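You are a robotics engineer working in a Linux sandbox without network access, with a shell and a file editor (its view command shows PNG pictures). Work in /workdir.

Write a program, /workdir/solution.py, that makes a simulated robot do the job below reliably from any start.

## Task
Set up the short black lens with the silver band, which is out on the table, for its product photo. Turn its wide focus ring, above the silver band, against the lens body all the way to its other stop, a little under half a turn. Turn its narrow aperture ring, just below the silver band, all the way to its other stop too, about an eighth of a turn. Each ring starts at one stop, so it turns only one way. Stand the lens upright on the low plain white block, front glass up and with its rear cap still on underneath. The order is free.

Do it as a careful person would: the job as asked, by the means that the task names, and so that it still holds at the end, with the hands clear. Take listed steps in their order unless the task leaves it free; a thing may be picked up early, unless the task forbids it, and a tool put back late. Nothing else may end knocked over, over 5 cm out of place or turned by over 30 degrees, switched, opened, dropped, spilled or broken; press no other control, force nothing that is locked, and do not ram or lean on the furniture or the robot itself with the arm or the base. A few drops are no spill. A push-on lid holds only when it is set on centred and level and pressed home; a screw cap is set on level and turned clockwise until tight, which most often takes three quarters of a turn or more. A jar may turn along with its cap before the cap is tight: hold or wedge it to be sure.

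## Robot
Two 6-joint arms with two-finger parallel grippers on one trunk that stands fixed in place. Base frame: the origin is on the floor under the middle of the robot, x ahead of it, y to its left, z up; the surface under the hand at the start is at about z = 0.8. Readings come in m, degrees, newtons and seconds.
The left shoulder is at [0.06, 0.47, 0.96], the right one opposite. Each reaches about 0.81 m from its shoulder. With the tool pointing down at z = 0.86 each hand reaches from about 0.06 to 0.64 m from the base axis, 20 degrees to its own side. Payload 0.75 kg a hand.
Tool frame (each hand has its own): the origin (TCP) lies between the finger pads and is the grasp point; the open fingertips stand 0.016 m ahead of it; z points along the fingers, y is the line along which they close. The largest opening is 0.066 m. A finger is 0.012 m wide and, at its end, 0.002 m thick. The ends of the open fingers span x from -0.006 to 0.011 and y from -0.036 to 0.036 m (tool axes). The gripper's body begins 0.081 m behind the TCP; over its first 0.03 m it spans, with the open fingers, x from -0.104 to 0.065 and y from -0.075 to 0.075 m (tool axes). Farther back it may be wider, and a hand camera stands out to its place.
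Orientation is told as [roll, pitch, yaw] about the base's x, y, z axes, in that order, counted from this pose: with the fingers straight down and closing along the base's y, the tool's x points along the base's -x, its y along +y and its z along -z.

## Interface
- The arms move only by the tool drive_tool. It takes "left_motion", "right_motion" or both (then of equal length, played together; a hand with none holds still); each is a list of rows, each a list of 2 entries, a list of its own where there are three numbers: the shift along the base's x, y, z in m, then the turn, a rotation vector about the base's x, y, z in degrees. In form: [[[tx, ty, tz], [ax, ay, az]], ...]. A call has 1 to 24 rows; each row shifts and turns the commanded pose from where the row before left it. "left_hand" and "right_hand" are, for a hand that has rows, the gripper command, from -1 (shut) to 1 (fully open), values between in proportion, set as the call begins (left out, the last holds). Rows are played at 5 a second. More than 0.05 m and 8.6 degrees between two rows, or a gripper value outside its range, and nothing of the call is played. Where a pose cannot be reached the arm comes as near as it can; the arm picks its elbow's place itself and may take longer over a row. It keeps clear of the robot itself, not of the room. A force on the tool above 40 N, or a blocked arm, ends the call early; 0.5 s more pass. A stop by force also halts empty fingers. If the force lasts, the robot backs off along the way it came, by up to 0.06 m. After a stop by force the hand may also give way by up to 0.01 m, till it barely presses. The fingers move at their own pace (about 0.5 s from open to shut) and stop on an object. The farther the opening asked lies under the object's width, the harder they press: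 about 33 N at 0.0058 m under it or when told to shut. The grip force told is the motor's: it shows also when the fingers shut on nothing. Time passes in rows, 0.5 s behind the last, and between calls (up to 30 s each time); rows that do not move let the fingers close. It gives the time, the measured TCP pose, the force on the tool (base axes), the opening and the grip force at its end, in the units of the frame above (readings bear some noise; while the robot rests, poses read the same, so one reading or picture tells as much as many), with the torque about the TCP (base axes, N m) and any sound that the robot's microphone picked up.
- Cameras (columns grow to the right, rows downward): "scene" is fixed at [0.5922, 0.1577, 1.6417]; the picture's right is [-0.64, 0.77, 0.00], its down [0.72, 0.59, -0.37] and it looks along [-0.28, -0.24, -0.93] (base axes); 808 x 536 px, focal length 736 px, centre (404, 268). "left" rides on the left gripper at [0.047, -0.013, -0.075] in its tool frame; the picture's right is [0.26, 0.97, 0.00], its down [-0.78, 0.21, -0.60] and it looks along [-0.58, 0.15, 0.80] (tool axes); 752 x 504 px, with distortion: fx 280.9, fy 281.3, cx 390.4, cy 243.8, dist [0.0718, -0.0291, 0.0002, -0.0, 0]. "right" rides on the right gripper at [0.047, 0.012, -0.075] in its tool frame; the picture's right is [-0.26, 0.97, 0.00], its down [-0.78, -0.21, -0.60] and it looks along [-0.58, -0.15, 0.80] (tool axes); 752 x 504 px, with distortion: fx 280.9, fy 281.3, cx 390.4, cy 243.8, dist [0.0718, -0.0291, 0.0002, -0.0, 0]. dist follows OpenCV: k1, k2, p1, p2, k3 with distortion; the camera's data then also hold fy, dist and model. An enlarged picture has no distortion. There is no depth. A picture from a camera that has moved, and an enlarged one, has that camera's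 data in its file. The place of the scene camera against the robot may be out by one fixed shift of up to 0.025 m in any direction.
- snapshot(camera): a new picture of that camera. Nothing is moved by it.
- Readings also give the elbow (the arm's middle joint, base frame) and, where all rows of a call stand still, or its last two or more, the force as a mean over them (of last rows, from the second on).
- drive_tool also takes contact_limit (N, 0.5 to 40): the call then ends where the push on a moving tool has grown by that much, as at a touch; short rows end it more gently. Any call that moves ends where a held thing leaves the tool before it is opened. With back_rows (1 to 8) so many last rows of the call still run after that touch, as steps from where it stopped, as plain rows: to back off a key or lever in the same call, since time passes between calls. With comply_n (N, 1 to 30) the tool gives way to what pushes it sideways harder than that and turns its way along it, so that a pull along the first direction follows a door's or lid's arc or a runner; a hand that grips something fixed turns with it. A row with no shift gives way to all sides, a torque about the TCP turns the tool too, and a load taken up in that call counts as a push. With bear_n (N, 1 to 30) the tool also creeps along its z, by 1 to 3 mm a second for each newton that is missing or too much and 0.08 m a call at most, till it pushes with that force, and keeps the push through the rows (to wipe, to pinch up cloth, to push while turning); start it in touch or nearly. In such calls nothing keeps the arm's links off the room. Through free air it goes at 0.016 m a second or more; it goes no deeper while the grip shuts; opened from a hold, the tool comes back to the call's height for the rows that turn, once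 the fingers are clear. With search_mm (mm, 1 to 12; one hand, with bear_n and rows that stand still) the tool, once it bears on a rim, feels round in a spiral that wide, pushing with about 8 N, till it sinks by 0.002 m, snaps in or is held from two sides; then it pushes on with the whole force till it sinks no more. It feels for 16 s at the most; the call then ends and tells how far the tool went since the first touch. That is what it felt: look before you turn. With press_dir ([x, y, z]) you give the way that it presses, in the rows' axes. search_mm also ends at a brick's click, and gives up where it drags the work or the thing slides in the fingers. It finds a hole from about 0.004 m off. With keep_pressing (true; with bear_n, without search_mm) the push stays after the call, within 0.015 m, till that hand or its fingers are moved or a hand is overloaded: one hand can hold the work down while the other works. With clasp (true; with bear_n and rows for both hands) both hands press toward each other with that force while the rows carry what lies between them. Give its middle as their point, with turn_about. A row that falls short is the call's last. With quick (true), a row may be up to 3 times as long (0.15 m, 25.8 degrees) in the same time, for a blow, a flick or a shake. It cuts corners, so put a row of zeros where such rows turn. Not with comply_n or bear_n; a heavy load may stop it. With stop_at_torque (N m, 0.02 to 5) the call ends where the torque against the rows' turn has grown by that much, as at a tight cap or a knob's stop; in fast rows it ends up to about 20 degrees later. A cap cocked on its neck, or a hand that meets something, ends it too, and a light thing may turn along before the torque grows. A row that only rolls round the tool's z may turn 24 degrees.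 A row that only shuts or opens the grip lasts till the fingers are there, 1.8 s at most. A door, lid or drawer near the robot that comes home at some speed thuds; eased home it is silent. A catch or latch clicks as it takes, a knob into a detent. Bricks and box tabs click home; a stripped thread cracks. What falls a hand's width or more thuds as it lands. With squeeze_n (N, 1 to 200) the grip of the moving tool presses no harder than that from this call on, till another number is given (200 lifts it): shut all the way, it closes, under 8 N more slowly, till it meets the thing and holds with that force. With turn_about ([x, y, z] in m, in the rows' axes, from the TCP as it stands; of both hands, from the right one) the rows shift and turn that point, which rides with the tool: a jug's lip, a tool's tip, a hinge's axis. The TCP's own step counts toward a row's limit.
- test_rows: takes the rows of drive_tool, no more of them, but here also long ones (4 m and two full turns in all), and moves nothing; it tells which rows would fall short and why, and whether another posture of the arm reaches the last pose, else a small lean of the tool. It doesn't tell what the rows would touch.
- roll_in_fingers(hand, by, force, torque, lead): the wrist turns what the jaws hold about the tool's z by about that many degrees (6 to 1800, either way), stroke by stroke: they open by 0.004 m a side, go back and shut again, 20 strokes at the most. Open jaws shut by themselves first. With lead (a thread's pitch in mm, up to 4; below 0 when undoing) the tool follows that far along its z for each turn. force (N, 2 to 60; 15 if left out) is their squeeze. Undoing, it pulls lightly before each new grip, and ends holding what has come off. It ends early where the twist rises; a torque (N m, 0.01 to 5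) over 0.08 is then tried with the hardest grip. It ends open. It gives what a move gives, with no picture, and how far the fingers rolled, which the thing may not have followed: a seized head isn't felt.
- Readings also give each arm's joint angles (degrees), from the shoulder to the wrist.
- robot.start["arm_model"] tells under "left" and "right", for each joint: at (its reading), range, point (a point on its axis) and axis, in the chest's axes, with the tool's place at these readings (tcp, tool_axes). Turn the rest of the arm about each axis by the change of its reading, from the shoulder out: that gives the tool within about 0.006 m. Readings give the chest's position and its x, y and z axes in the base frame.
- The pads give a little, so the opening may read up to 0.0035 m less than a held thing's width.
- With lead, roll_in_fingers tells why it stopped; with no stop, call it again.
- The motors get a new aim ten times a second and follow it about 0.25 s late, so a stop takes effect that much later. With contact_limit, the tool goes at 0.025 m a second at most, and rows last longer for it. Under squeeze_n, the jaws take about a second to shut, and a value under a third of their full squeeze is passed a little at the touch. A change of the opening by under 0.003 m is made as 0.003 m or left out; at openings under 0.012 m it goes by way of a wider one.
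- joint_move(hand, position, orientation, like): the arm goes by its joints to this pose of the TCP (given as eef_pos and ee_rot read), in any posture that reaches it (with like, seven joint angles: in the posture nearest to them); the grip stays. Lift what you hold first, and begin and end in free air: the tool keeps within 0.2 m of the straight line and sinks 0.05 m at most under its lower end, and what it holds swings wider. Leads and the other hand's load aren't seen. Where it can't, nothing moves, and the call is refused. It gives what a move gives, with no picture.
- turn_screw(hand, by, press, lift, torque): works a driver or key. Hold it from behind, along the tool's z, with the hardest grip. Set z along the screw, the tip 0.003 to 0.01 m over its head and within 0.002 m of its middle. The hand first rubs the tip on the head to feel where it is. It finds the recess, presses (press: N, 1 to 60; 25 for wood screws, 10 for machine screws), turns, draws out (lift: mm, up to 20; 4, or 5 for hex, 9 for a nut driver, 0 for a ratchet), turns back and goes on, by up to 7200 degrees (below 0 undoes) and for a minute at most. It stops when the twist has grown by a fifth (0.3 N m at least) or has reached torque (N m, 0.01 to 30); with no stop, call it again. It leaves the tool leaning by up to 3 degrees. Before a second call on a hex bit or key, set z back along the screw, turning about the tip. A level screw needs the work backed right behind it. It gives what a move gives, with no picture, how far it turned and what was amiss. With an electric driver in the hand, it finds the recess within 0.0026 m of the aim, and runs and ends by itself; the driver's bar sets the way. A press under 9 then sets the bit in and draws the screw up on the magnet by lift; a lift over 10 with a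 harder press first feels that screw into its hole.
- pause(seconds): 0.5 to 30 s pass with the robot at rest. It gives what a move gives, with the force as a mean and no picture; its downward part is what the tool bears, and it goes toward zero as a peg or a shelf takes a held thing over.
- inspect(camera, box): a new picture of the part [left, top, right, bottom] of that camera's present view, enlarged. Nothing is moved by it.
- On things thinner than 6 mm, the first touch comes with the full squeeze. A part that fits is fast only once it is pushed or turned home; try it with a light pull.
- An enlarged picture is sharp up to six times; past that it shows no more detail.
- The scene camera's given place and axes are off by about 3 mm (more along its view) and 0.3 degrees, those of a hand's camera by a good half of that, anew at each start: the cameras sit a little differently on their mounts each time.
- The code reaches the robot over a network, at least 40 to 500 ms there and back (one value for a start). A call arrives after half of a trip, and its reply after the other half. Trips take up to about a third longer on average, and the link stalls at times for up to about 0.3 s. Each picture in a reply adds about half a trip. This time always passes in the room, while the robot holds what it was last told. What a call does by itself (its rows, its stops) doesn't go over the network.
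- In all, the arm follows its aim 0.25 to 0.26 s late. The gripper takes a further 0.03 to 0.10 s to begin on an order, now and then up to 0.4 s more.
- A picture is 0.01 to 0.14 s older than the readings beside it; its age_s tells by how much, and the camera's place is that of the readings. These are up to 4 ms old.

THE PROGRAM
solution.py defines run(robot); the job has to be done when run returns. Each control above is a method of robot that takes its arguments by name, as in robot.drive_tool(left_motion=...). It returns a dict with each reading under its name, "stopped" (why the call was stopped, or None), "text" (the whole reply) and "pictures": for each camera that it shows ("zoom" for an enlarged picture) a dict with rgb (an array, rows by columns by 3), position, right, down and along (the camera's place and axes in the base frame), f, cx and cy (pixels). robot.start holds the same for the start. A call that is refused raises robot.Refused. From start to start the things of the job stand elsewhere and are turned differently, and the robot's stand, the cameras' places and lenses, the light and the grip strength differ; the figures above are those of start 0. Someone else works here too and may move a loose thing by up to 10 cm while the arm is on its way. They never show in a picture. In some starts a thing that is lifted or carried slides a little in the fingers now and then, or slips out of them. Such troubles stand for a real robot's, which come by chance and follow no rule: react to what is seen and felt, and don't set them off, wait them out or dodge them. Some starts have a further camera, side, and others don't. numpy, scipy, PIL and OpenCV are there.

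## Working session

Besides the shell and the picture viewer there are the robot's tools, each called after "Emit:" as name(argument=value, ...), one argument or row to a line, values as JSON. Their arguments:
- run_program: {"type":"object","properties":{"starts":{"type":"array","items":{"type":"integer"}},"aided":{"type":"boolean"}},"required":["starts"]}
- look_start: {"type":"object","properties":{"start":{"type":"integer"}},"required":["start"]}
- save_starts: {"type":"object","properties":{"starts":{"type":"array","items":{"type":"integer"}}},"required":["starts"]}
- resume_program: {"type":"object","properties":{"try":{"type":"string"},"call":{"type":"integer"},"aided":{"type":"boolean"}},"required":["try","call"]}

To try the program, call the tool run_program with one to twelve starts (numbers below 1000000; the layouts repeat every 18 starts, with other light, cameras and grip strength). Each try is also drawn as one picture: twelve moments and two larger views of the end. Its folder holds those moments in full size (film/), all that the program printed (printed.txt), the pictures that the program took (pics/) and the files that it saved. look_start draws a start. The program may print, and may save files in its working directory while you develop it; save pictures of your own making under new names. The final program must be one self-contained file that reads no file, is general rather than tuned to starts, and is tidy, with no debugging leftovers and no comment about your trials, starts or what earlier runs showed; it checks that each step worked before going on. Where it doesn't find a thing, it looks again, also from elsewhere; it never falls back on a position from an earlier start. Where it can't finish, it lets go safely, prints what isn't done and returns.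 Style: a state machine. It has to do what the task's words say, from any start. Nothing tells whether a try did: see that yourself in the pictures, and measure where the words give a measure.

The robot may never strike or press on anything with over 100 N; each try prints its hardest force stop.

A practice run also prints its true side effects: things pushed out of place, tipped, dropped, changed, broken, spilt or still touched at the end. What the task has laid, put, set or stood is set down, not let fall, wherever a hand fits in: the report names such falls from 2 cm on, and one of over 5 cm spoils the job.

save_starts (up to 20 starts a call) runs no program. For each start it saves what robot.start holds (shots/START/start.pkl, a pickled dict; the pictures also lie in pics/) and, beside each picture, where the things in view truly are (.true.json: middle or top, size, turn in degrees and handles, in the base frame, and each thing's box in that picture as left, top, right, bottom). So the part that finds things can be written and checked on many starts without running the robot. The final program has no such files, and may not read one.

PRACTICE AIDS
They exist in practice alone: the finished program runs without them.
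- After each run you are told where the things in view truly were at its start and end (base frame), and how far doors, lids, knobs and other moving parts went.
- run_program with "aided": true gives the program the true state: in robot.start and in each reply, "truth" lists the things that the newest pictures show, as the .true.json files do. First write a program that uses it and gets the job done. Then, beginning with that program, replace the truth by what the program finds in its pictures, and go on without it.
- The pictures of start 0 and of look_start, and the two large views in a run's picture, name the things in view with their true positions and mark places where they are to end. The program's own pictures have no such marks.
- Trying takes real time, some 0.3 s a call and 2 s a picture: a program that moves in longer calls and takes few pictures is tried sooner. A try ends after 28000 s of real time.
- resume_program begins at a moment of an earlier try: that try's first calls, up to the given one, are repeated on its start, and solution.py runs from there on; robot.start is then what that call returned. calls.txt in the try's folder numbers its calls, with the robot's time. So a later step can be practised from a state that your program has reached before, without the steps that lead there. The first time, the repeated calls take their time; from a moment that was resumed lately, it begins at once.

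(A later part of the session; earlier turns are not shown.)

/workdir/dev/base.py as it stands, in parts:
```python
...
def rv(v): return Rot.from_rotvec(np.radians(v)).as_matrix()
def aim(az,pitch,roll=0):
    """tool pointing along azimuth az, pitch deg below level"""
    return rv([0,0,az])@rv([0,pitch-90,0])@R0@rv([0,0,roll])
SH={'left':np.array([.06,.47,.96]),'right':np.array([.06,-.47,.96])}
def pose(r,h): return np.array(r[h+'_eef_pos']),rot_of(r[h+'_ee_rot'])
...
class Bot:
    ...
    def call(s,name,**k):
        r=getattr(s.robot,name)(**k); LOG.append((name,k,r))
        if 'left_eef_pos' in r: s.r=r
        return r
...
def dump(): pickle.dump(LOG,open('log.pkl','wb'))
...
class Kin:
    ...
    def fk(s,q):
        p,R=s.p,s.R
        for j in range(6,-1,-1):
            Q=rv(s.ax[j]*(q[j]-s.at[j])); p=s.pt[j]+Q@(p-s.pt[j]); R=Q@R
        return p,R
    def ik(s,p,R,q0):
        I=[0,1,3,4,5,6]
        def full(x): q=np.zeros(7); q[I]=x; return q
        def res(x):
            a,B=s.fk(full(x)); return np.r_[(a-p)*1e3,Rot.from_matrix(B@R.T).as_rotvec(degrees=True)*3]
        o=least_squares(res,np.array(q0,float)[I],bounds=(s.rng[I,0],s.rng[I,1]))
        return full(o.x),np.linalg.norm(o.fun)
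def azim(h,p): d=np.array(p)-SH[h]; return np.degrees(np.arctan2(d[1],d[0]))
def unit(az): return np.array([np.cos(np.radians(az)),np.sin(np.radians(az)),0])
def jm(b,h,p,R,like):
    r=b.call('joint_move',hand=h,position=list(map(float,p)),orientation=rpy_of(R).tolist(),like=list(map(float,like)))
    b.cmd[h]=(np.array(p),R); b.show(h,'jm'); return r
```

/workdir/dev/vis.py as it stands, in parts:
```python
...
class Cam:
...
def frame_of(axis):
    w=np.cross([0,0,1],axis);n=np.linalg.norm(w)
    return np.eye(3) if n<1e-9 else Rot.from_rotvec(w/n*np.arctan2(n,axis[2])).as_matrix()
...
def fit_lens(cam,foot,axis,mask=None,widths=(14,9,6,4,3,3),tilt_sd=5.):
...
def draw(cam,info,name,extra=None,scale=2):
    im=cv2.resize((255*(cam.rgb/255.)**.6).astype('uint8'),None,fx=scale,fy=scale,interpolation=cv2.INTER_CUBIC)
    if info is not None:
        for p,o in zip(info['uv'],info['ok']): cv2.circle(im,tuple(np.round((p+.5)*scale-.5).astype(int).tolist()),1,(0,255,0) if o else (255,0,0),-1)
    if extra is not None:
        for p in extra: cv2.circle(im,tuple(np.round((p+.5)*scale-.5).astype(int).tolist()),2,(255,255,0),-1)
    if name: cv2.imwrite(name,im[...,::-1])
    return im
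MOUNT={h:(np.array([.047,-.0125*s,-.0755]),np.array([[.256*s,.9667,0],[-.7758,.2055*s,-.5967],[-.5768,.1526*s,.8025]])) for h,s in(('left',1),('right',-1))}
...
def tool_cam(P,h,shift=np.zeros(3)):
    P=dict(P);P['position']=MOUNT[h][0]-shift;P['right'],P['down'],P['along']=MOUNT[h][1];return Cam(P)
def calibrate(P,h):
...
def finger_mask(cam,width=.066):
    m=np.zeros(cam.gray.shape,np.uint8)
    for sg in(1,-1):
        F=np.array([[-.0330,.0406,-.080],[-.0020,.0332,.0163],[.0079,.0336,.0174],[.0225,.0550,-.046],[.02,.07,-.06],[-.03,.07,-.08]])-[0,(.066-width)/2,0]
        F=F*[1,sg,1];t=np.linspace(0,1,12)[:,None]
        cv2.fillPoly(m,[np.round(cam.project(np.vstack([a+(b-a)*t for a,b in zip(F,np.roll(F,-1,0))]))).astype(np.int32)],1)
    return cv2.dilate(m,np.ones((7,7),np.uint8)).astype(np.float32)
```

```bash
cd /workdir; cat > dev/hl.py <<'EOF'
np.set_printoptions(precision=4,suppress=True,linewidth=190)
def tr(r):
    T={t['name']:t for t in r.get('truth',[])};o=''
    for n,k in(('fixed telephoto lens','L'),('rear lens cap','cap')):
        if n in T:o+=f" {k}{T[n]['centre']} y{T[n]['yaw']} t{T[n]['tilt']}"
    for n,k in(('focus ring','foc'),('fixed telephoto aperture ring','ap')):
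        if n in T:o+=f" {k} {T[n]['now']}"
    return o
def fast_ik(k,p,R,q):
    q=np.array(q,float)
    for it in range(40):
        a,B=k.p,k.R;pt=k.pt.copy();ax=k.ax.copy()
        for j in range(6,-1,-1):
            Q=rv(k.ax[j]*(q[j]-k.at[j]));a=k.pt[j]+Q@(a-k.pt[j]);B=Q@B;pt[j+1:]=k.pt[j]+(pt[j+1:]-k.pt[j])@Q.T;ax[j+1:]=ax[j+1:]@Q.T
        e=np.r_[p-a,.2*Rot.from_matrix(R@B.T).as_rotvec()]
        if np.linalg.norm(e)<2e-6:break
        J=np.c_[np.cross(ax,a-pt),.2*ax].T;d=J.T@np.linalg.solve(J@J.T+1e-6*np.eye(6),e)
        q+=np.degrees(d*min(1,.3/abs(d).max()))
    return q,np.linalg.norm(e)
class Bot2(Bot):
    def __init__(s,robot,cal=None):
        super().__init__(robot);s.cal=cal or {h:calibrate(robot.start['pictures'][h],h) for h in SH};s.n=0;s.K={h:Kin(robot.start,h) for h in SH}
        s.lag={h:np.array([[.18,-.18],[2.3,-.15],[0,0],[.9,-.25],[.3,-.3],[.6,-.3],[.4,-.4]]) for h in SH}
    def q(s,h):
        q=np.array(s.r[h+'_joint angles']);f=fast_ik(s.K[h],*pose(s.r,h),q)[0]
        return q+np.clip(f-q,-.05,.05)*[1,1,0,1,0,0,0]
    def qc(s,h): return fast_ik(s.K[h],*s.cmd[h],s.r[h+'_joint angles'])[0]
    def show(s,h,tag=''):
        r=s.r;print(tag,h,'t',r['time'],'p',r[h+'_eef_pos'],'lag',np.round(np.delete(s.q(h)-s.qc(h),2),2),'F',r[h+'_force'],'T',r[h+'_ft_torque'],'w',r[h+'_width'],r[h+'_grasp_force'],'q',np.delete(r[h+'_joint angles'],2),r['stopped'] or '', [l for l in r['text'].split('\n') if l.split(':')[0] not in r] or '')
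    def look(s,h,foot,axis,**k):
        r=s.call('snapshot',camera=h);P=r['pictures'][h];c0=Cam(P);cam=tool_cam(P,h,s.cal[h])
        R=c0.A.T@cam.A;p=c0.C-R@MOUNT[h][0]
        f,a,info=fit_lens(cam,R.T@(foot-p),R.T@axis,finger_mask(cam,s.r[h+'_width']),**k)
        s.n+=1;draw(cam,info,f'fit{s.n:02d}.jpg')
        print('look',s.n,h,'foot',p+R@f,'tilt',np.round(np.degrees(R@a)[:2],1),'in tool',np.round(f*1e3,1),np.round(a,3),'good',info['n'],round(info['good'],2),tr(r))
        s.tool=(f,a);return p+R@f,R@a
    def play(s,h,Q,**k):
        rows=[];cp,cR=s.cmd[h]
        for q in Q:
            p,R=s.K[h].fk(q);w=Rot.from_matrix(R@cR.T).as_rotvec(degrees=True)
            n=int(max(np.linalg.norm(p-cp)/.049,np.linalg.norm(w)/8.5))+1
            rows+=[[((p-cp)/n).tolist(),(w/n).tolist()]]*n;cp,cR=p,R
        for i in range(0,len(rows),24): r=s.call('drive_tool',**{h+'_motion':rows[i:i+24]},**k)
        s.cmd[h]=(cp,cR);return r
    def move(s,h,p,R,step=.015,ang=6,learn=True,**k):
        K=s.K[h];q=s.q(h);a,B=K.fk(q);lag=q-s.qc(h);w=Rot.from_matrix(R@B.T).as_rotvec(degrees=True)
        n=int(max(np.linalg.norm(p-a)/step,np.linalg.norm(w)/ang))+1;Q=[];q0=q.copy()
        for i in range(1,n+1):
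            q2,e=fast_ik(K,a+(p-a)*i/n,rv(w*i/n)@B,q);assert e<1e-3,'reach'
            d=q2-q;eps=np.array([.04,.04,1,.06,.15,.12,.15])/n
            lag=np.where(d>eps,s.lag[h][:,1],np.where(d<-eps,s.lag[h][:,0],lag+d));q=q2;Q.append(q-lag)
        r=s.play(h,Q+Q[-1:],**k)
        if learn:
            qm=s.q(h);got=qm-Q[-1]
            for j in range(7):
                if abs(d[j])>eps[j]:
                    i=int(d[j]>0);moved=(qm[j]-q0[j])*np.sign(d[j])>.15 or n>2
                    s.lag[h][j,i]+=(got[j]-s.lag[h][j,i])*(.8 if moved else .6)
        return r
    def settle(s,h,p,R,tol=.0008,n=5,**k):
        E=[]
        for i in range(n):
            s.move(h,p,R,**k);a,B=pose(s.r,h);e=a-p;w=Rot.from_matrix(B@R.T).as_rotvec(degrees=True);E.append(np.round(e*1e3,1).tolist())
            if np.linalg.norm(e)<tol and np.linalg.norm(w)<.6:break
        print('settle',h,E,np.round(w,1));s.show(h,'  ')
    def grip(s,h,v,**k):
        r=s.call('drive_tool',**{h+'_motion':[[[0,0,0],[0,0,0]]]*6,h+'_hand':v},**k);s.show(h,'grip');return r
    def roll(s,h,by):
        qc=s.qc(h);n=int(abs(by)/5)+1
        s.play(h,[qc+np.eye(7)[6]*by*i/n for i in range(1,n+1)]+[qc+np.eye(7)[6]*by]*2)
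def side_pose(foot,axis,az,pitch,z,back):
    Q=frame_of(axis);R=Q@aim(az,pitch)
    return foot+axis*z-R@np.array([.0027,0,.011])-Q@unit(az)*back,R
def top_pose(foot,axis,yaw,ztip):
    R=frame_of(axis)@aim(yaw,90)
    return foot+axis*ztip-R@np.array([.001,0,.016]),R
EOF
cat > dev/e4.py <<'EOF'
def run(robot):
    b=Bot2(robot); K=b.K
    T={t['name']:t for t in robot.start['truth']}
    foot=np.array(T['rear lens cap']['centre'])-[0,0,.006];axis=np.array([0,0,1.])
    azr=azim('right',foot);h='left';yaw=azr+80
    try:
        p,R=side_pose(foot,axis,azr,12,.17,.12)
        q,e=K['right'].ik(p,R,[45,20,0,110,0,-30,0]);print(q,e)
        jm(b,'right',p,R,q)
        yaw=azr
        b.settle(h,*top_pose(foot,axis,yaw,.17),step=.03,n=1)
        foot,axis=b.look(h,foot,axis,widths=(30,20,14,9,6,4,3))
        yaw=azr+70
        for z in(.14,.115,.097):
            b.settle(h,*top_pose(foot,axis,yaw,z))
            foot,axis=b.look(h,foot,axis)
        b.settle(h,*top_pose(foot,axis,yaw,.077),step=.005)
        foot,axis=b.look(h,foot,axis)
        b.grip(h,-1,squeeze_n=5)
        b.grip(h,-1,squeeze_n=200)
        foot,axis=b.look(h,foot,axis)
        p,R=pose(b.r,h);b.settle(h,p+[0,0,.035],R,step=.005)
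        foot,axis=b.look(h,foot+[0,0,.035],axis)
        g='right';f2,a2=foot,axis
        b.settle(g,*side_pose(f2,a2,azr,12,.057,.08),n=1)
        f2,a2=b.look(g,f2,a2,widths=(30,20,14,9,6,4,3))
        for back in(.05,.03):
            b.settle(g,*side_pose(f2,a2,azr,12,.057,back))
            f2,a2=b.look(g,f2,a2)
        b.call('snapshot',camera='scene')
        b.settle(g,*side_pose(f2,a2,azr,12,.057,.012),n=2,step=.005)
        f2,a2=b.look(g,f2,a2)
        b.grip(g,-1,squeeze_n=15)
        f2,a2=b.look(g,f2,a2)
        for i in range(17):
            b.roll(h,10);b.show(h,'roll');b.show(g,'    ')
            if i%3==2 or i>13: b.look(g,f2,a2)
        b.look(h,foot,axis)
        b.call('snapshot',camera='scene')
    finally: dump()
EOF
cat dev/base.py dev/vis.py dev/hl.py dev/e4.py > solution.py; cd dev; python3 -c "
exec(open('base.py').read());exec(open('vis.py').read());exec(open('hl.py').read())
st=pickle.load(open('../shots/3/start.pkl','rb'));k=Kin(st,'left');f=np.array([.44,.09,.8]);az=azim('right',f);print(az)
for y in(0,az,az+70,az-80): print(y,fast_ik(k,*top_pose(f,np.array([0,0,1.]),y,.1),k.at+np.eye(7)[6]*-y*0))
print(k.ax)"
```

```text
55.84030545433057
0 (array([44.8971, 40.5076,  0.    , 55.9315,  0.0271, 83.59  , 44.8521]), np.float64(1.7553549806108763e-06))
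55.84030545433057 (array([ 44.8626,  40.2576,   0.    ,  56.3825,   0.0399,  83.3481, 100.657 ]), np.float64(2.85337958129794e-07))
125.84030545433058 (array([ 44.9539,  40.0267,   0.    ,  56.7984,   0.002 ,  83.1263, 170.7537]), np.float64(7.9363553607894e-09))
-24.15969454566943 (array([44.938 , 40.5696,  0.    , 55.8194,  0.0109, 83.6505, 20.7348]), np.float64(8.802450977595028e-10))
[[ 0.      0.     -1.    ]
 [ 0.7631  0.6463  0.    ]
 [ 0.      0.      0.    ]
 [ 0.7631  0.6463  0.    ]
 [-0.6442  0.7606 -0.0807]
 [ 0.7631  0.6463  0.0003]
 [ 0.0083 -0.0102  0.9999]]
```

```bash
cd /workdir; sed -i 's/yaw=azr+70/yaw=azr+60/; s/b.roll(h,10)/b.roll(h,-10)/' dev/e4.py; cat dev/base.py dev/vis.py dev/hl.py dev/e4.py > solution.py
```

```text
(no output)
```

Emit:
run_program(
  starts=[3],
  aided=true,
)

```text
start 3: the program ran to its end; ended at 109 s after 82 calls; force stops 0; side effects: prime lens is still touched; prime lens focus is still touched; picture: runs/005_start3/film.png
truly, at the start (base frame, m): focus ring middle [0.44, 0.09, 0.857], turned to 0.0 degrees (shut 0.0, open 150.0); fixed telephoto aperture ring middle [0.44, 0.09, 0.818], turned to 0.0 degrees (shut 0.0, open 45.0); rear lens cap middle [0.44, 0.09, 0.806], turned -90.0 degrees; low display block middle [0.47, -0.073, 0.82], turned -96.0 degrees; fixed telephoto lens middle [0.44, 0.09, 0.848], turned -90.0 degrees; zip pull middle [0.612, 0.32, 0.86], turned -169.0 degrees
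truly, at the end (base frame, m): focus ring middle [0.447, 0.103, 0.878], turned to 150.0 degrees (shut 0.0, open 150.0); fixed telephoto aperture ring middle [0.447, 0.104, 0.839], turned to 0.0 degrees (shut 0.0, open 45.0); rear lens cap middle [0.446, 0.104, 0.827], turned 101.0 degrees; low display block middle [0.47, -0.073, 0.82], turned -96.0 degrees; fixed telephoto lens middle [0.447, 0.104, 0.869], turned 101.0 degrees; zip pull middle [0.69, 0.26, 0.849], turned -91.0 degrees; camera battery middle [0.756, -0.176, 0.806], turned -82.0 degrees
truly, parts that move: focus ring turns from 0 (shut) to 150 (open) degrees: 0 at the start, 0 to 150 on the way, 150 at the end; fixed telephoto aperture ring turns from 0 (shut) to 45 (open) degrees: 0 at the start, 0 to 0 on the way, 0 at the end
.5 q [44.1 42.1 53.8  0.6 86.7 30.1]  
     right t 98.8 p [0.4145, 0.0841, 0.8839] lag [0.57 1.25 0.16 0.17 0.4  0.24] F [-2.2, 1.0, 0.7] T [-0.18, 0.28, 0.02] w 0.0653 13.3 q [ 57.9  43.6  91.4   3.1 -33.4  -1.8]  
roll left t 100.6 p [0.4419, 0.0966, 0.9127] lag [-0.05  0.97  1.12  0.18 -0.49  0.09] F [-10.9, 8.9, -9.5] T [-0.27, -0.48, 0.06] w 0.0588 32.1 q [44.1 42.1 53.7  0.7 87.  19.9]  
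     right t 100.6 p [0.4138, 0.0847, 0.8842] lag [0.65 1.26 0.16 0.07 0.4  0.14] F [-1.7, 0.7, 1.6] T [-0.24, 0.35, 0.02] w 0.0653 12.8 q [ 58.   43.6  91.4   3.  -33.4  -1.9]  
roll left t 102.4 p [0.4434, 0.0988, 0.9135] lag [-0.37  0.99  0.95  0.28 -0.19  1.29] F [-12.9, 14.2, -12.3] T [-0.3, -0.29, 0.31] w 0.0588 31.9 q [43.8 42.1 53.5  0.8 87.3 11.1]  
     right t 102.4 p [0.4136, 0.085, 0.8846] lag [ 0.66  1.26  0.09  0.17  0.3  -0.16] F [-2.1, 2.1, 0.0] T [-0.08, 0.03, -0.16] w 0.0639 13.0 q [ 58.   43.6  91.3   3.1 -33.5  -2.2]  
look 17 right foot [0.4269 0.1006 0.8251] tilt [2.6 5.1] in tool [55.  -2.3 33. ] [-0.995  0.012 -0.099] good 355 0.18  L[0.439, 0.096, 0.868] y122.0 t1 cap[0.438, 0.096, 0.826] y122.0 t1 foc 150.0 ap 0.0
roll left t 104.8 p [0.4469, 0.1021, 0.914] lag [-0.83  1.03  0.77  0.08 -0.09  0.79] F [-9.1, 12.6, -10.5] T [-0.11, -0.34, 0.16] w 0.0588 31.4 q [43.3 42.2 53.4  0.6 87.4  0.6]  
     right t 104.8 p [0.4144, 0.0844, 0.885] lag [ 0.59  1.2   0.13  0.07  0.3  -0.26] F [-2.4, 0.4, 0.1] T [-0.05, 0.04, -0.08] w 0.0602 14.4 q [ 57.9  43.6  91.3   3.  -33.5  -2.3]  
look 18 right foot [0.4316 0.1044 0.8302] tilt [-2.7 -2.1] in tool [49.2 -2.8 37.6] [-0.968  0.017 -0.251] good 330 0.13  L[0.443, 0.1, 0.869] y111.0 t1 cap[0.443, 0.1, 0.827] y111.0 t1 foc 150.0 ap 0.0
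roll left t 107.3 p [0.45, 0.1056, 0.9143] lag [-1.18  1.08  0.66 -0.32  0.01 -0.01] F [-5.5, 11.5, -9.3] T [-0.08, -0.27, 0.04] w 0.0588 31.7 q [ 43.   42.2  53.3   0.2  87.5 -10.2]  
     right t 107.3 p [0.4148, 0.0841, 0.885] lag [ 0.53  1.18  0.16 -0.03  0.3  -0.26] F [-1.5, -0.1, 0.6] T [0.0, -0.07, 0.02] w 0.0547 13.4 q [ 57.8  43.5  91.4   2.9 -33.5  -2.3]  
look 19 right foot [0.43   0.1041 0.8315] tilt [ 2.2 -2.6] in tool [48.2 -1.1 36.3] [-0.975 -0.06  -0.213] good 333 0.16  L[0.447, 0.104, 0.869] y101.0 t1 cap[0.446, 0.104, 0.827] y101.0 t1 foc 150.0 ap 0.0
look 20 left foot [0.4417 0.1024 0.8283] tilt [ 1.  -6.5] in tool [-2.3 -7.4 86.1] [-0.05  -0.066 -0.997] good 152 0.19  L[0.447, 0.104, 0.869] y101.0 t1 cap[0.446, 0.104, 0.827] y101.0 t1 foc 150.0 ap 0.0
```

```bash
cd /workdir/runs/005_start3; sed -e 's/cap\[.*t[0-9]* foc/foc/' -e 's/ q \[.*//' printed.txt | cut -c1-210 | awk 'NR<=44 || NR>=58' | head -62; python3 -c "
from PIL import Image
W=Image.new('RGB',(1504,1512))
for i,n in enumerate([1,3,4,6,9,12]): W.paste(Image.open(f'fit{n:02d}.jpg').crop((376,150,1128,654)),((i%2)*752,(i//2)*504))
W.save('/workdir/pics/t.png')"
```

```text
calib left [-0.1725  0.5734  1.321 ] 0.196977869730046
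calib right [-2.4214 -0.1413  2.4516] 0.35241014573363316
[ 55.8166  16.3633   0.     119.2789  -0.0276 -33.5996  -0.021 ] 7.035633723026025e-12
jm right t 3.7 p [0.3656, -0.0166, 0.9714] lag [ 0.12  0.34 -0.03 -0.37  0.1   0.52] F [0.5, 2.6, 6.4] T [-0.23, 0.26, -0.05] w 0.066 0.1
settle left [[1.6, 2.6, 1.1]] [ 0.8 -0.8  0.5]
   left t 6.7 p [0.4422, 0.0934, 0.9871] lag [ 0.28 -0.32  0.99 -0.74 -0.17  0.03] F [-20.1, 20.4, -9.5] T [-0.33, -0.17, -0.05] w 0.066 0.0
look 1 left foot [0.4523 0.1078 0.7981] tilt [-9.6 -6.5] in tool [-13.9   0.3 189.3] [ 0.167  0.072 -0.983] good 116 0.84  L[0.44, 0.09, 0.848] y-90.0 t0 foc 0.0 ap 0.0
settle left [[-1.2, -2.7, 0.0], [-2.4, -0.2, -6.3], [4.9, -3.7, 8.1], [2.6, -0.6, 3.9], [0.5, 0.7, 0.7]] [ 0.  -0.1  0.3]
   left t 15.2 p [0.4263, 0.0916, 0.9517] lag [ 0.43  2.65 -1.95 -1.04  2.02  0.19] F [13.3, -16.0, 1.3] T [-0.03, -0.2, -0.05] w 0.066 0.1
look 2 left foot [0.4499 0.1088 0.7969] tilt [-7.4 -6.9] in tool [ -0.1   3.2 157.3] [ 0.021 -0.033 -0.999] good 137 0.75  L[0.44, 0.09, 0.848] y-90.0 t0 foc 0.0 ap 0.0
settle left [[-1.1, 1.0, -1.9], [2.7, -3.7, 5.1], [-0.3, 0.1, -3.0], [-4.4, 5.0, -1.6], [0.2, -0.5, 1.9]] [-0.2  0.1  0.1]
   left t 21.9 p [0.4326, 0.0935, 0.9278] lag [ 0.47  2.84 -1.47 -0.91  2.5   0.27] F [-1.1, 1.1, -5.4] T [0.25, 0.28, 0.03] w 0.066 0.0
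look 3 left foot [0.4471 0.1085 0.7985] tilt [-5.3 -7.8] in tool [ -0.6   2.4 131.4] [ 0.033 -0.025 -0.999] good 136 0.71  L[0.44, 0.09, 0.848] y-90.0 t0 foc 0.0 ap 0.0
settle left [[-1.8, 4.1, -0.5], [1.2, -0.1, -0.3], [1.4, -0.8, -0.4], [-1.1, 0.3, -0.3], [-0.9, 1.0, -0.4]] [0.2 0.2 0. ]
   left t 28.7 p [0.4353, 0.0949, 0.9096] lag [ 0.42  0.52 -0.67 -1.05  1.59  0.04] F [-10.2, 11.1, 0.2] T [0.2, 0.1, -0.01] w 0.066 0.1
look 4 left foot [0.439  0.099  0.8001] tilt [ 1.4 -2.3] in tool [  7.9  10.5 108.7] [-0.041 -0.147 -0.988] good 130 0.88  L[0.44, 0.09, 0.848] y-90.0 t0 foc 0.0 ap 0.0
settle left [[0.4, -1.3, 0.1], [-1.2, 0.0, -0.5], [-0.8, 1.1, -0.9], [-0.6, 1.0, -0.9], [0.5, 0.3, -0.2]] [-0.  -0.   0.1]
   left t 36.0 p [0.4413, 0.0964, 0.8928] lag [ 0.52  0.62 -0.6  -1.02  1.63  0.89] F [-6.9, 6.0, 1.2] T [0.31, 0.2, 0.03] w 0.066 0.0
look 5 left foot [0.4383 0.0973 0.8003] tilt [ 2.2 -1.9] in tool [ 2.4  1.8 92.7] [-0.002 -0.017 -1.   ] good 126 0.87  L[0.44, 0.09, 0.848] y-90.0 t0 foc 0.0 ap 0.0
grip left t 39.2 p [0.4417, 0.0962, 0.8932] lag [ 0.44  0.77 -0.92 -0.92  1.83  0.59] F [-18.3, 16.9, -1.0] T [-0.28, -0.18, 0.01] w 0.0592 6.1
grip left t 41.2 p [0.442, 0.0957, 0.8933] lag [ 0.48  0.79 -1.02 -0.92  1.63  0.59] F [-11.0, 9.9, -0.6] T [-0.39, -0.16, 0.03] w 0.0588 32.0
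look 6 left foot [0.439  0.0973 0.8001] tilt [ 2.3 -2. ] in tool [ 1.6  1.5 93.1] [ 0.003 -0.017 -1.   ] good 119 0.84  L[0.441, 0.09, 0.848] y-90.0 t0 foc 0.0 ap 0.0
settle left [[-0.4, 0.9, -8.8], [2.0, -0.6, 2.8], [0.7, -0.8, -0.1], [-0.1, 0.0, -0.9], [-0.1, -0.5, -3.8]] [0.  0.2 0. ]
   left t 49.1 p [0.4419, 0.0952, 0.9245] lag [ 0.47  0.91 -1.04 -1.02  1.51  0.49] F [-3.0, 3.0, 0.2] T [0.34, 0.2, 0.04] w 0.0588 31.6
look 7 left foot [0.4392 0.0967 0.8313] tilt [ 2.2 -1.9] in tool [ 2.   1.2 93. ] [-0.001 -0.013 -1.   ] good 119 0.87  L[0.441, 0.089, 0.879] y-90.0 t0 foc 0.0 ap 0.0
settle right [[-0.0, -1.1, -3.5]] [ 0.   0.  -0.1]
   right t 51.9 p [0.3909, 0.0189, 0.8891] lag [ 0.15  0.29  1.07  0.37 -0.05 -0.37] F [-7.7, -10.0, 6.8] T [-0.33, 0.18, 0.04] w 0.066 0.1
look 8 right foot [0.4287 0.1019 0.8325] tilt [-0.8 -0.8] in tool [ 38.9  12.4 100.3] [-0.974  0.056 -0.218] good 370 0.72  L[0.441, 0.09, 0.878] y-90.0 t0 foc 0.0 ap 0.0
settle right [[0.8, -0.3, -1.5], [-0.4, -0.5, -2.7], [1.1, 1.4, 0.5], [-1.0, 1.0, -0.7], [-1.1, 1.0, -0.5]] [-0.4 -0.4  0.3]
   right t 58.9 p [0.3929, 0.0523, 0.8927] lag [ 0.28  2.66 -0.32  0.13  0.18  0.04] F [3.8, 7.0, -7.4] T [0.08, -0.04, 0.04] w 0.066 0.1
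look 9 right foot [0.4293 0.1015 0.8311] tilt [-0.7 -1. ] in tool [49.7 -2.  73.2] [-0.978 -0.012 -0.209] good 387 0.71  L[0.441, 0.09, 0.876] y-90.0 t1 foc 0.0 ap 0.0
settle right [[2.8, 0.7, -2.6], [-0.1, -0.8, -3.6], [-0.4, 0.1, 1.3], [-2.2, 0.8, 0.8], [-2.0, 0.8, 0.8]] [-0.1 -0.2  0.1]
   right t 65.6 p [0.4039, 0.068, 0.8929] lag [ 0.33  0.49  0.51  0.36  0.13 -0.66] F [-5.8, -8.9, 4.5] T [0.17, -0.09, -0.07] w 0.066 0.1
look 10 right foot [0.4299 0.1007 0.8294] tilt [-0.8 -0.8] in tool [55.3 -2.9 53.7] [-0.979 -0.002 -0.202] good 358 0.77  L[0.441, 0.09, 0.875] y-90.0 t1 foc 0.0 ap 0.0
settle right [[-0.5, -0.6, 0.5], [0.7, 0.5, 0.2]] [ 0.3  0.3 -0.3]
   right t 69.6 p [0.4173, 0.0819, 0.8911] lag [ 0.36  0.48  0.56  0.67  0.1  -0.36] F [-7.8, -12.2, 5.0] T [0.24, -0.12, -0.07] w 0.066 0.1
look 11 right foot [0.4306 0.1002 0.8287] tilt [-0.8 -0.8] in tool [57.7 -0.9 35.3] [-0.978  0.008 -0.206] good 321 0.82  L[0.441, 0.09, 0.875] y-90.0 t1 foc 6.3 ap 0.0
grip right t 72.4 p [0.4177, 0.082, 0.8909] lag [ 0.28  0.56  0.46  0.47  0.2  -0.26] F [-6.6, -9.0, 3.6] T [0.35, -0.09, -0.01] w 0.0653 12.7
look 12 right foot [0.4307 0.1005 0.8283] tilt [-0.8 -0.8] in tool [57.9 -0.7 35.3] [-0.978  0.008 -0.207] good 313 0.81  L[0.442, 0.091, 0.874] y-90.0 t1 foc 6.4 ap 0.0
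roll left t 74.8 p [0.4433, 0.0966, 0.9196] lag [ 0.29  1.33 -0.84 -1.02  1.31  0.89] F [-1.6, 2.5, -4.0] T [-0.22, -0.07, 0.06] w 0.0588 31.6
     right t 74.8 p [0.4178, 0.0822, 0.8908] lag [ 0.28  0.58  0.36  0.47  0.2  -0.26] F [-6.2, -7.1, 4.1] T [0.32, -0.06, 0.01] w 0.0653 12.7
roll left t 76.6 p [0.4437, 0.0968, 0.9198] lag [ 0.32  1.41 -0.94 -1.12  1.41  1.09] F [-5.2, 6.4, -5.7] T [-0.24, -0.14, 0.13] w 0.0588 32.3
     right t 76.6 p [0.4177, 0.0824, 0.8907] lag [ 0.33  0.64  0.36  0.47  0.2  -0.16] F [-4.7, -6.4, 2.9] T [0.24, 0.0, -0.03] w 0.0653 13.1
roll left t 78.4 p [0.4439, 0.0969, 0.918] lag [ 0.27  1.34 -0.56 -1.12  0.91  0.79] F [12.8, -11.4, 0.9] T [0.21, -0.09, 0.05] w 0.0588 32.1
roll left t 90.3 p [0.4439, 0.0965, 0.9123] lag [ 0.15  1.22  0.86 -0.82 -0.79  0.69] F [16.9, -15.4, -1.1] T [0.06, -0.16, 0.05] w 0.0588 32.1
     right t 90.3 p [0.4156, 0.083, 0.8836] lag [0.45 1.22 0.26 0.27 0.4  0.44] F [-1.8, -0.7, 1.0] T [0.06, 0.35, -0.05] w 0.0653 12.8
look 15 right foot [0.4257 0.0983 0.8292] tilt [1.9 1.8] in tool [50.2 -0.6 30.2] [-0.988  0.004 -0.157] good 346 0.23  L[0.439, 0.092, 0.867] y-180.0 t1 foc 96.2 ap 0.0
roll left t 92.7 p [0.4436, 0.0965, 0.9118] lag [ 0.05  1.09  1.16 -0.32 -0.99  0.29] F [16.2, -15.5, -0.9] T [-0.04, -0.22, 0.09] w 0.0588 31.6
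     right t 92.7 p [0.4151, 0.0833, 0.8831] lag [0.49 1.24 0.26 0.27 0.5  0.44] F [-2.1, -0.1, 0.7] T [-0.03, 0.35, -0.02] w 0.0653 12.4
roll left t 94.5 p [0.4433, 0.0965, 0.9118] lag [ 0.02  1.02  1.19 -0.22 -0.99  0.29] F [4.5, -4.9, -6.3] T [-0.18, -0.46, 0.05] w 0.0588 32.0
     right t 94.5 p [0.4149, 0.0836, 0.8832] lag [0.53 1.28 0.17 0.17 0.5  0.34] F [-2.0, -0.6, 0.8] T [-0.19, 0.36, 0.0] w 0.0653 13.2
roll left t 96.3 p [0.443, 0.0964, 0.9121] lag [-0.    0.96  1.24 -0.12 -0.89  0.39] F [0.5, -1.4, -7.2] T [-0.25, -0.52, 0.08] w 0.0588 31.9
     right t 96.3 p [0.4147, 0.0838, 0.8835] lag [0.53 1.25 0.16 0.17 0.5  0.24] F [-2.1, 0.1, 1.3] T [-0.19, 0.43, -0.03] w 0.0653 12.9
look 16 right foot [0.4249 0.1    0.8303] tilt [ 0.5 -0.4] in tool [48.9 -0.1 30.8] [-0.98  -0.003 -0.201] good 329 0.24  L[0.439, 0.093, 0.867] y150.0 t1 foc 126.5 ap 0.0
roll left t 98.8 p [0.4428, 0.0963, 0.9125] lag [-0.05  1.02  1.16  0.08 -0.79  0.29] F [3.0, -2.5, -5.7] T [-0.2, -0.42, 0.04] w 0.0588 31.5
     right t 98.8 p [0.4145, 0.0841, 0.8839] lag [0.57 1.25 0.16 0.17 0.4  0.24] F [-2.2, 1.0, 0.7] T [-0.18, 0.28, 0.02] w 0.0653 13.3
roll left t 100.6 p [0.4419, 0.0966, 0.9127] lag [-0.05  0.97  1.12  0.18 -0.49  0.09] F [-10.9, 8.9, -9.5] T [-0.27, -0.48, 0.06] w 0.0588 32.1
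     right t 100.6 p [0.4138, 0.0847, 0.8842] lag [0.65 1.26 0.16 0.07 0.4  0.14] F [-1.7, 0.7, 1.6] T [-0.24, 0.35, 0.02] w 0.0653 12.8
roll left t 102.4 p [0.4434, 0.0988, 0.9135] lag [-0.37  0.99  0.95  0.28 -0.19  1.29] F [-12.9, 14.2, -12.3] T [-0.3, -0.29, 0.31] w 0.0588 31.9
     right t 102.4 p [0.4136, 0.085, 0.8846] lag [ 0.66  1.26  0.09  0.17  0.3  -0.16] F [-2.1, 2.1, 0.0] T [-0.08, 0.03, -0.16] w 0.0639 13.0
look 17 right foot [0.4269 0.1006 0.8251] tilt [2.6 5.1] in tool [55.  -2.3 33. ] [-0.995  0.012 -0.099] good 355 0.18  L[0.439, 0.096, 0.868] y122.0 t1 foc 150.0 ap 0.0
roll left t 104.8 p [0.4469, 0.1021, 0.914] lag [-0.83  1.03  0.77  0.08 -0.09  0.79] F [-9.1, 12.6, -10.5] T [-0.11, -0.34, 0.16] w 0.0588 31.4
```

View /workdir/pics/t.png

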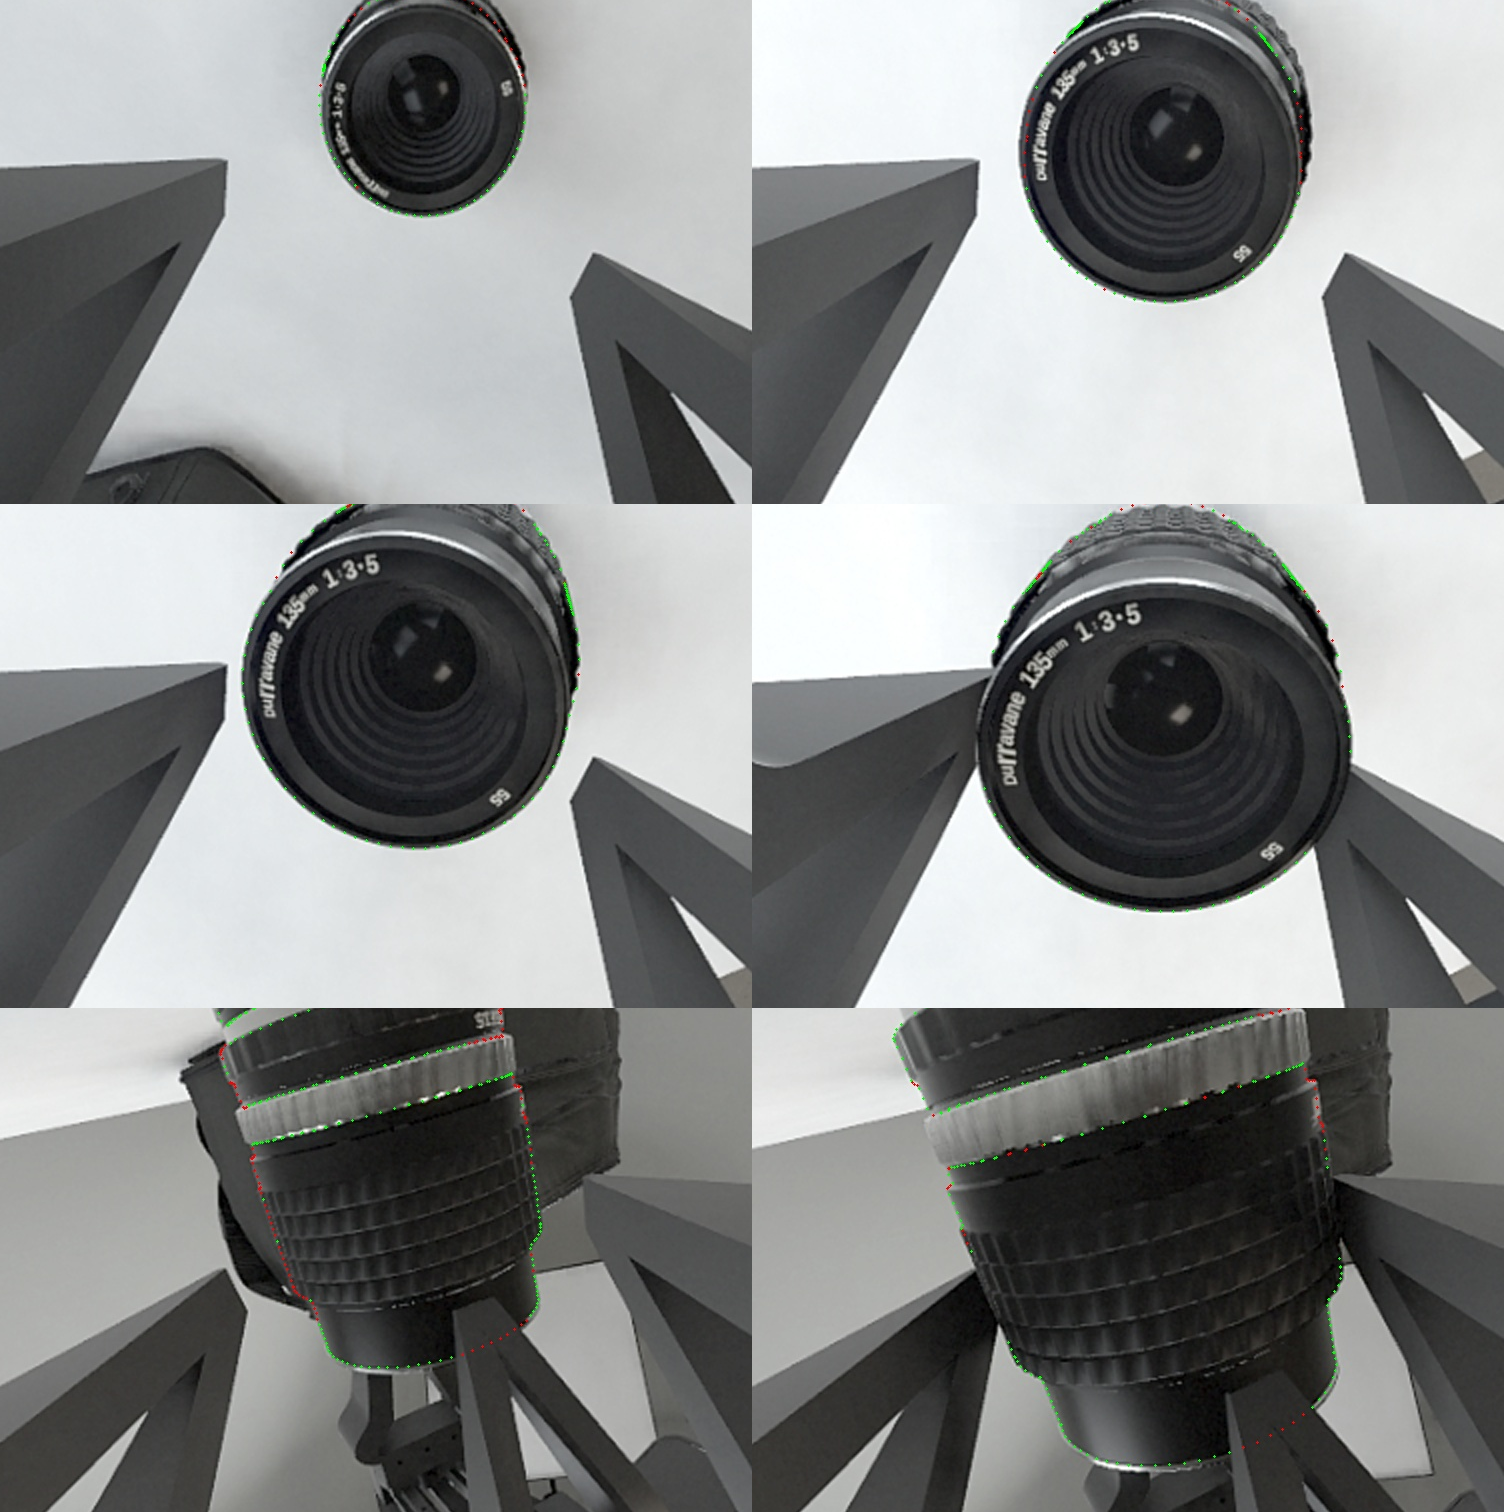

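```bash
cd /workdir; cat > dev/e5.py <<'EOF'
def run(robot):
    b=Bot2(robot,cal={1:1}); K=b.K; rng=np.random.default_rng(int(robot.start['left_eef_pos'][0]*1e4))
    try:
        for h,az,cfgs in(('left',-30,[(.42,90),(.53,90),(.62,60)]),('right',20,[(.52,12),(.62,15),(.72,15)])):
            for i,(d,pitch) in enumerate(cfgs):
                p=SH[h]+unit(az-(15 if h=='left' else 0))*d;p[2]=1.0 if h=='left' else 1.02;R=aim(az,pitch)
                q,e=K[h].ik(p,R,[45,20,0,90,0,60 if h=='left' else -30,0])
                jm(b,h,p,R,q)
                for k in range(9):
                    qc=b.qc(h);s=rng.choice([-1,1],7)*[1,1,0,1,1,1,1]
                    q2=q+s*np.array([1.2,2.6,0,2,1.5,1.5,1.5])*rng.uniform(.9,1.3,7)
                    b.play(h,[qc+(q2-qc)*t for t in(.25,.5,.75,1,1)])
                    if k==4:
                        for s in(1,2,4,8): b.call('pause',seconds=s)
            p=SH[h]+unit(az)*.4;p[2]=1.08;R=aim(az,80 if h=='left' else 10)
            q,e=K[h].ik(p,R,b.r[h+'_joint angles']);jm(b,h,p,R,q)
    finally: dump()
EOF
cat dev/base.py dev/vis.py dev/hl.py dev/e5.py > solution.py
```

```text
(no output)
```

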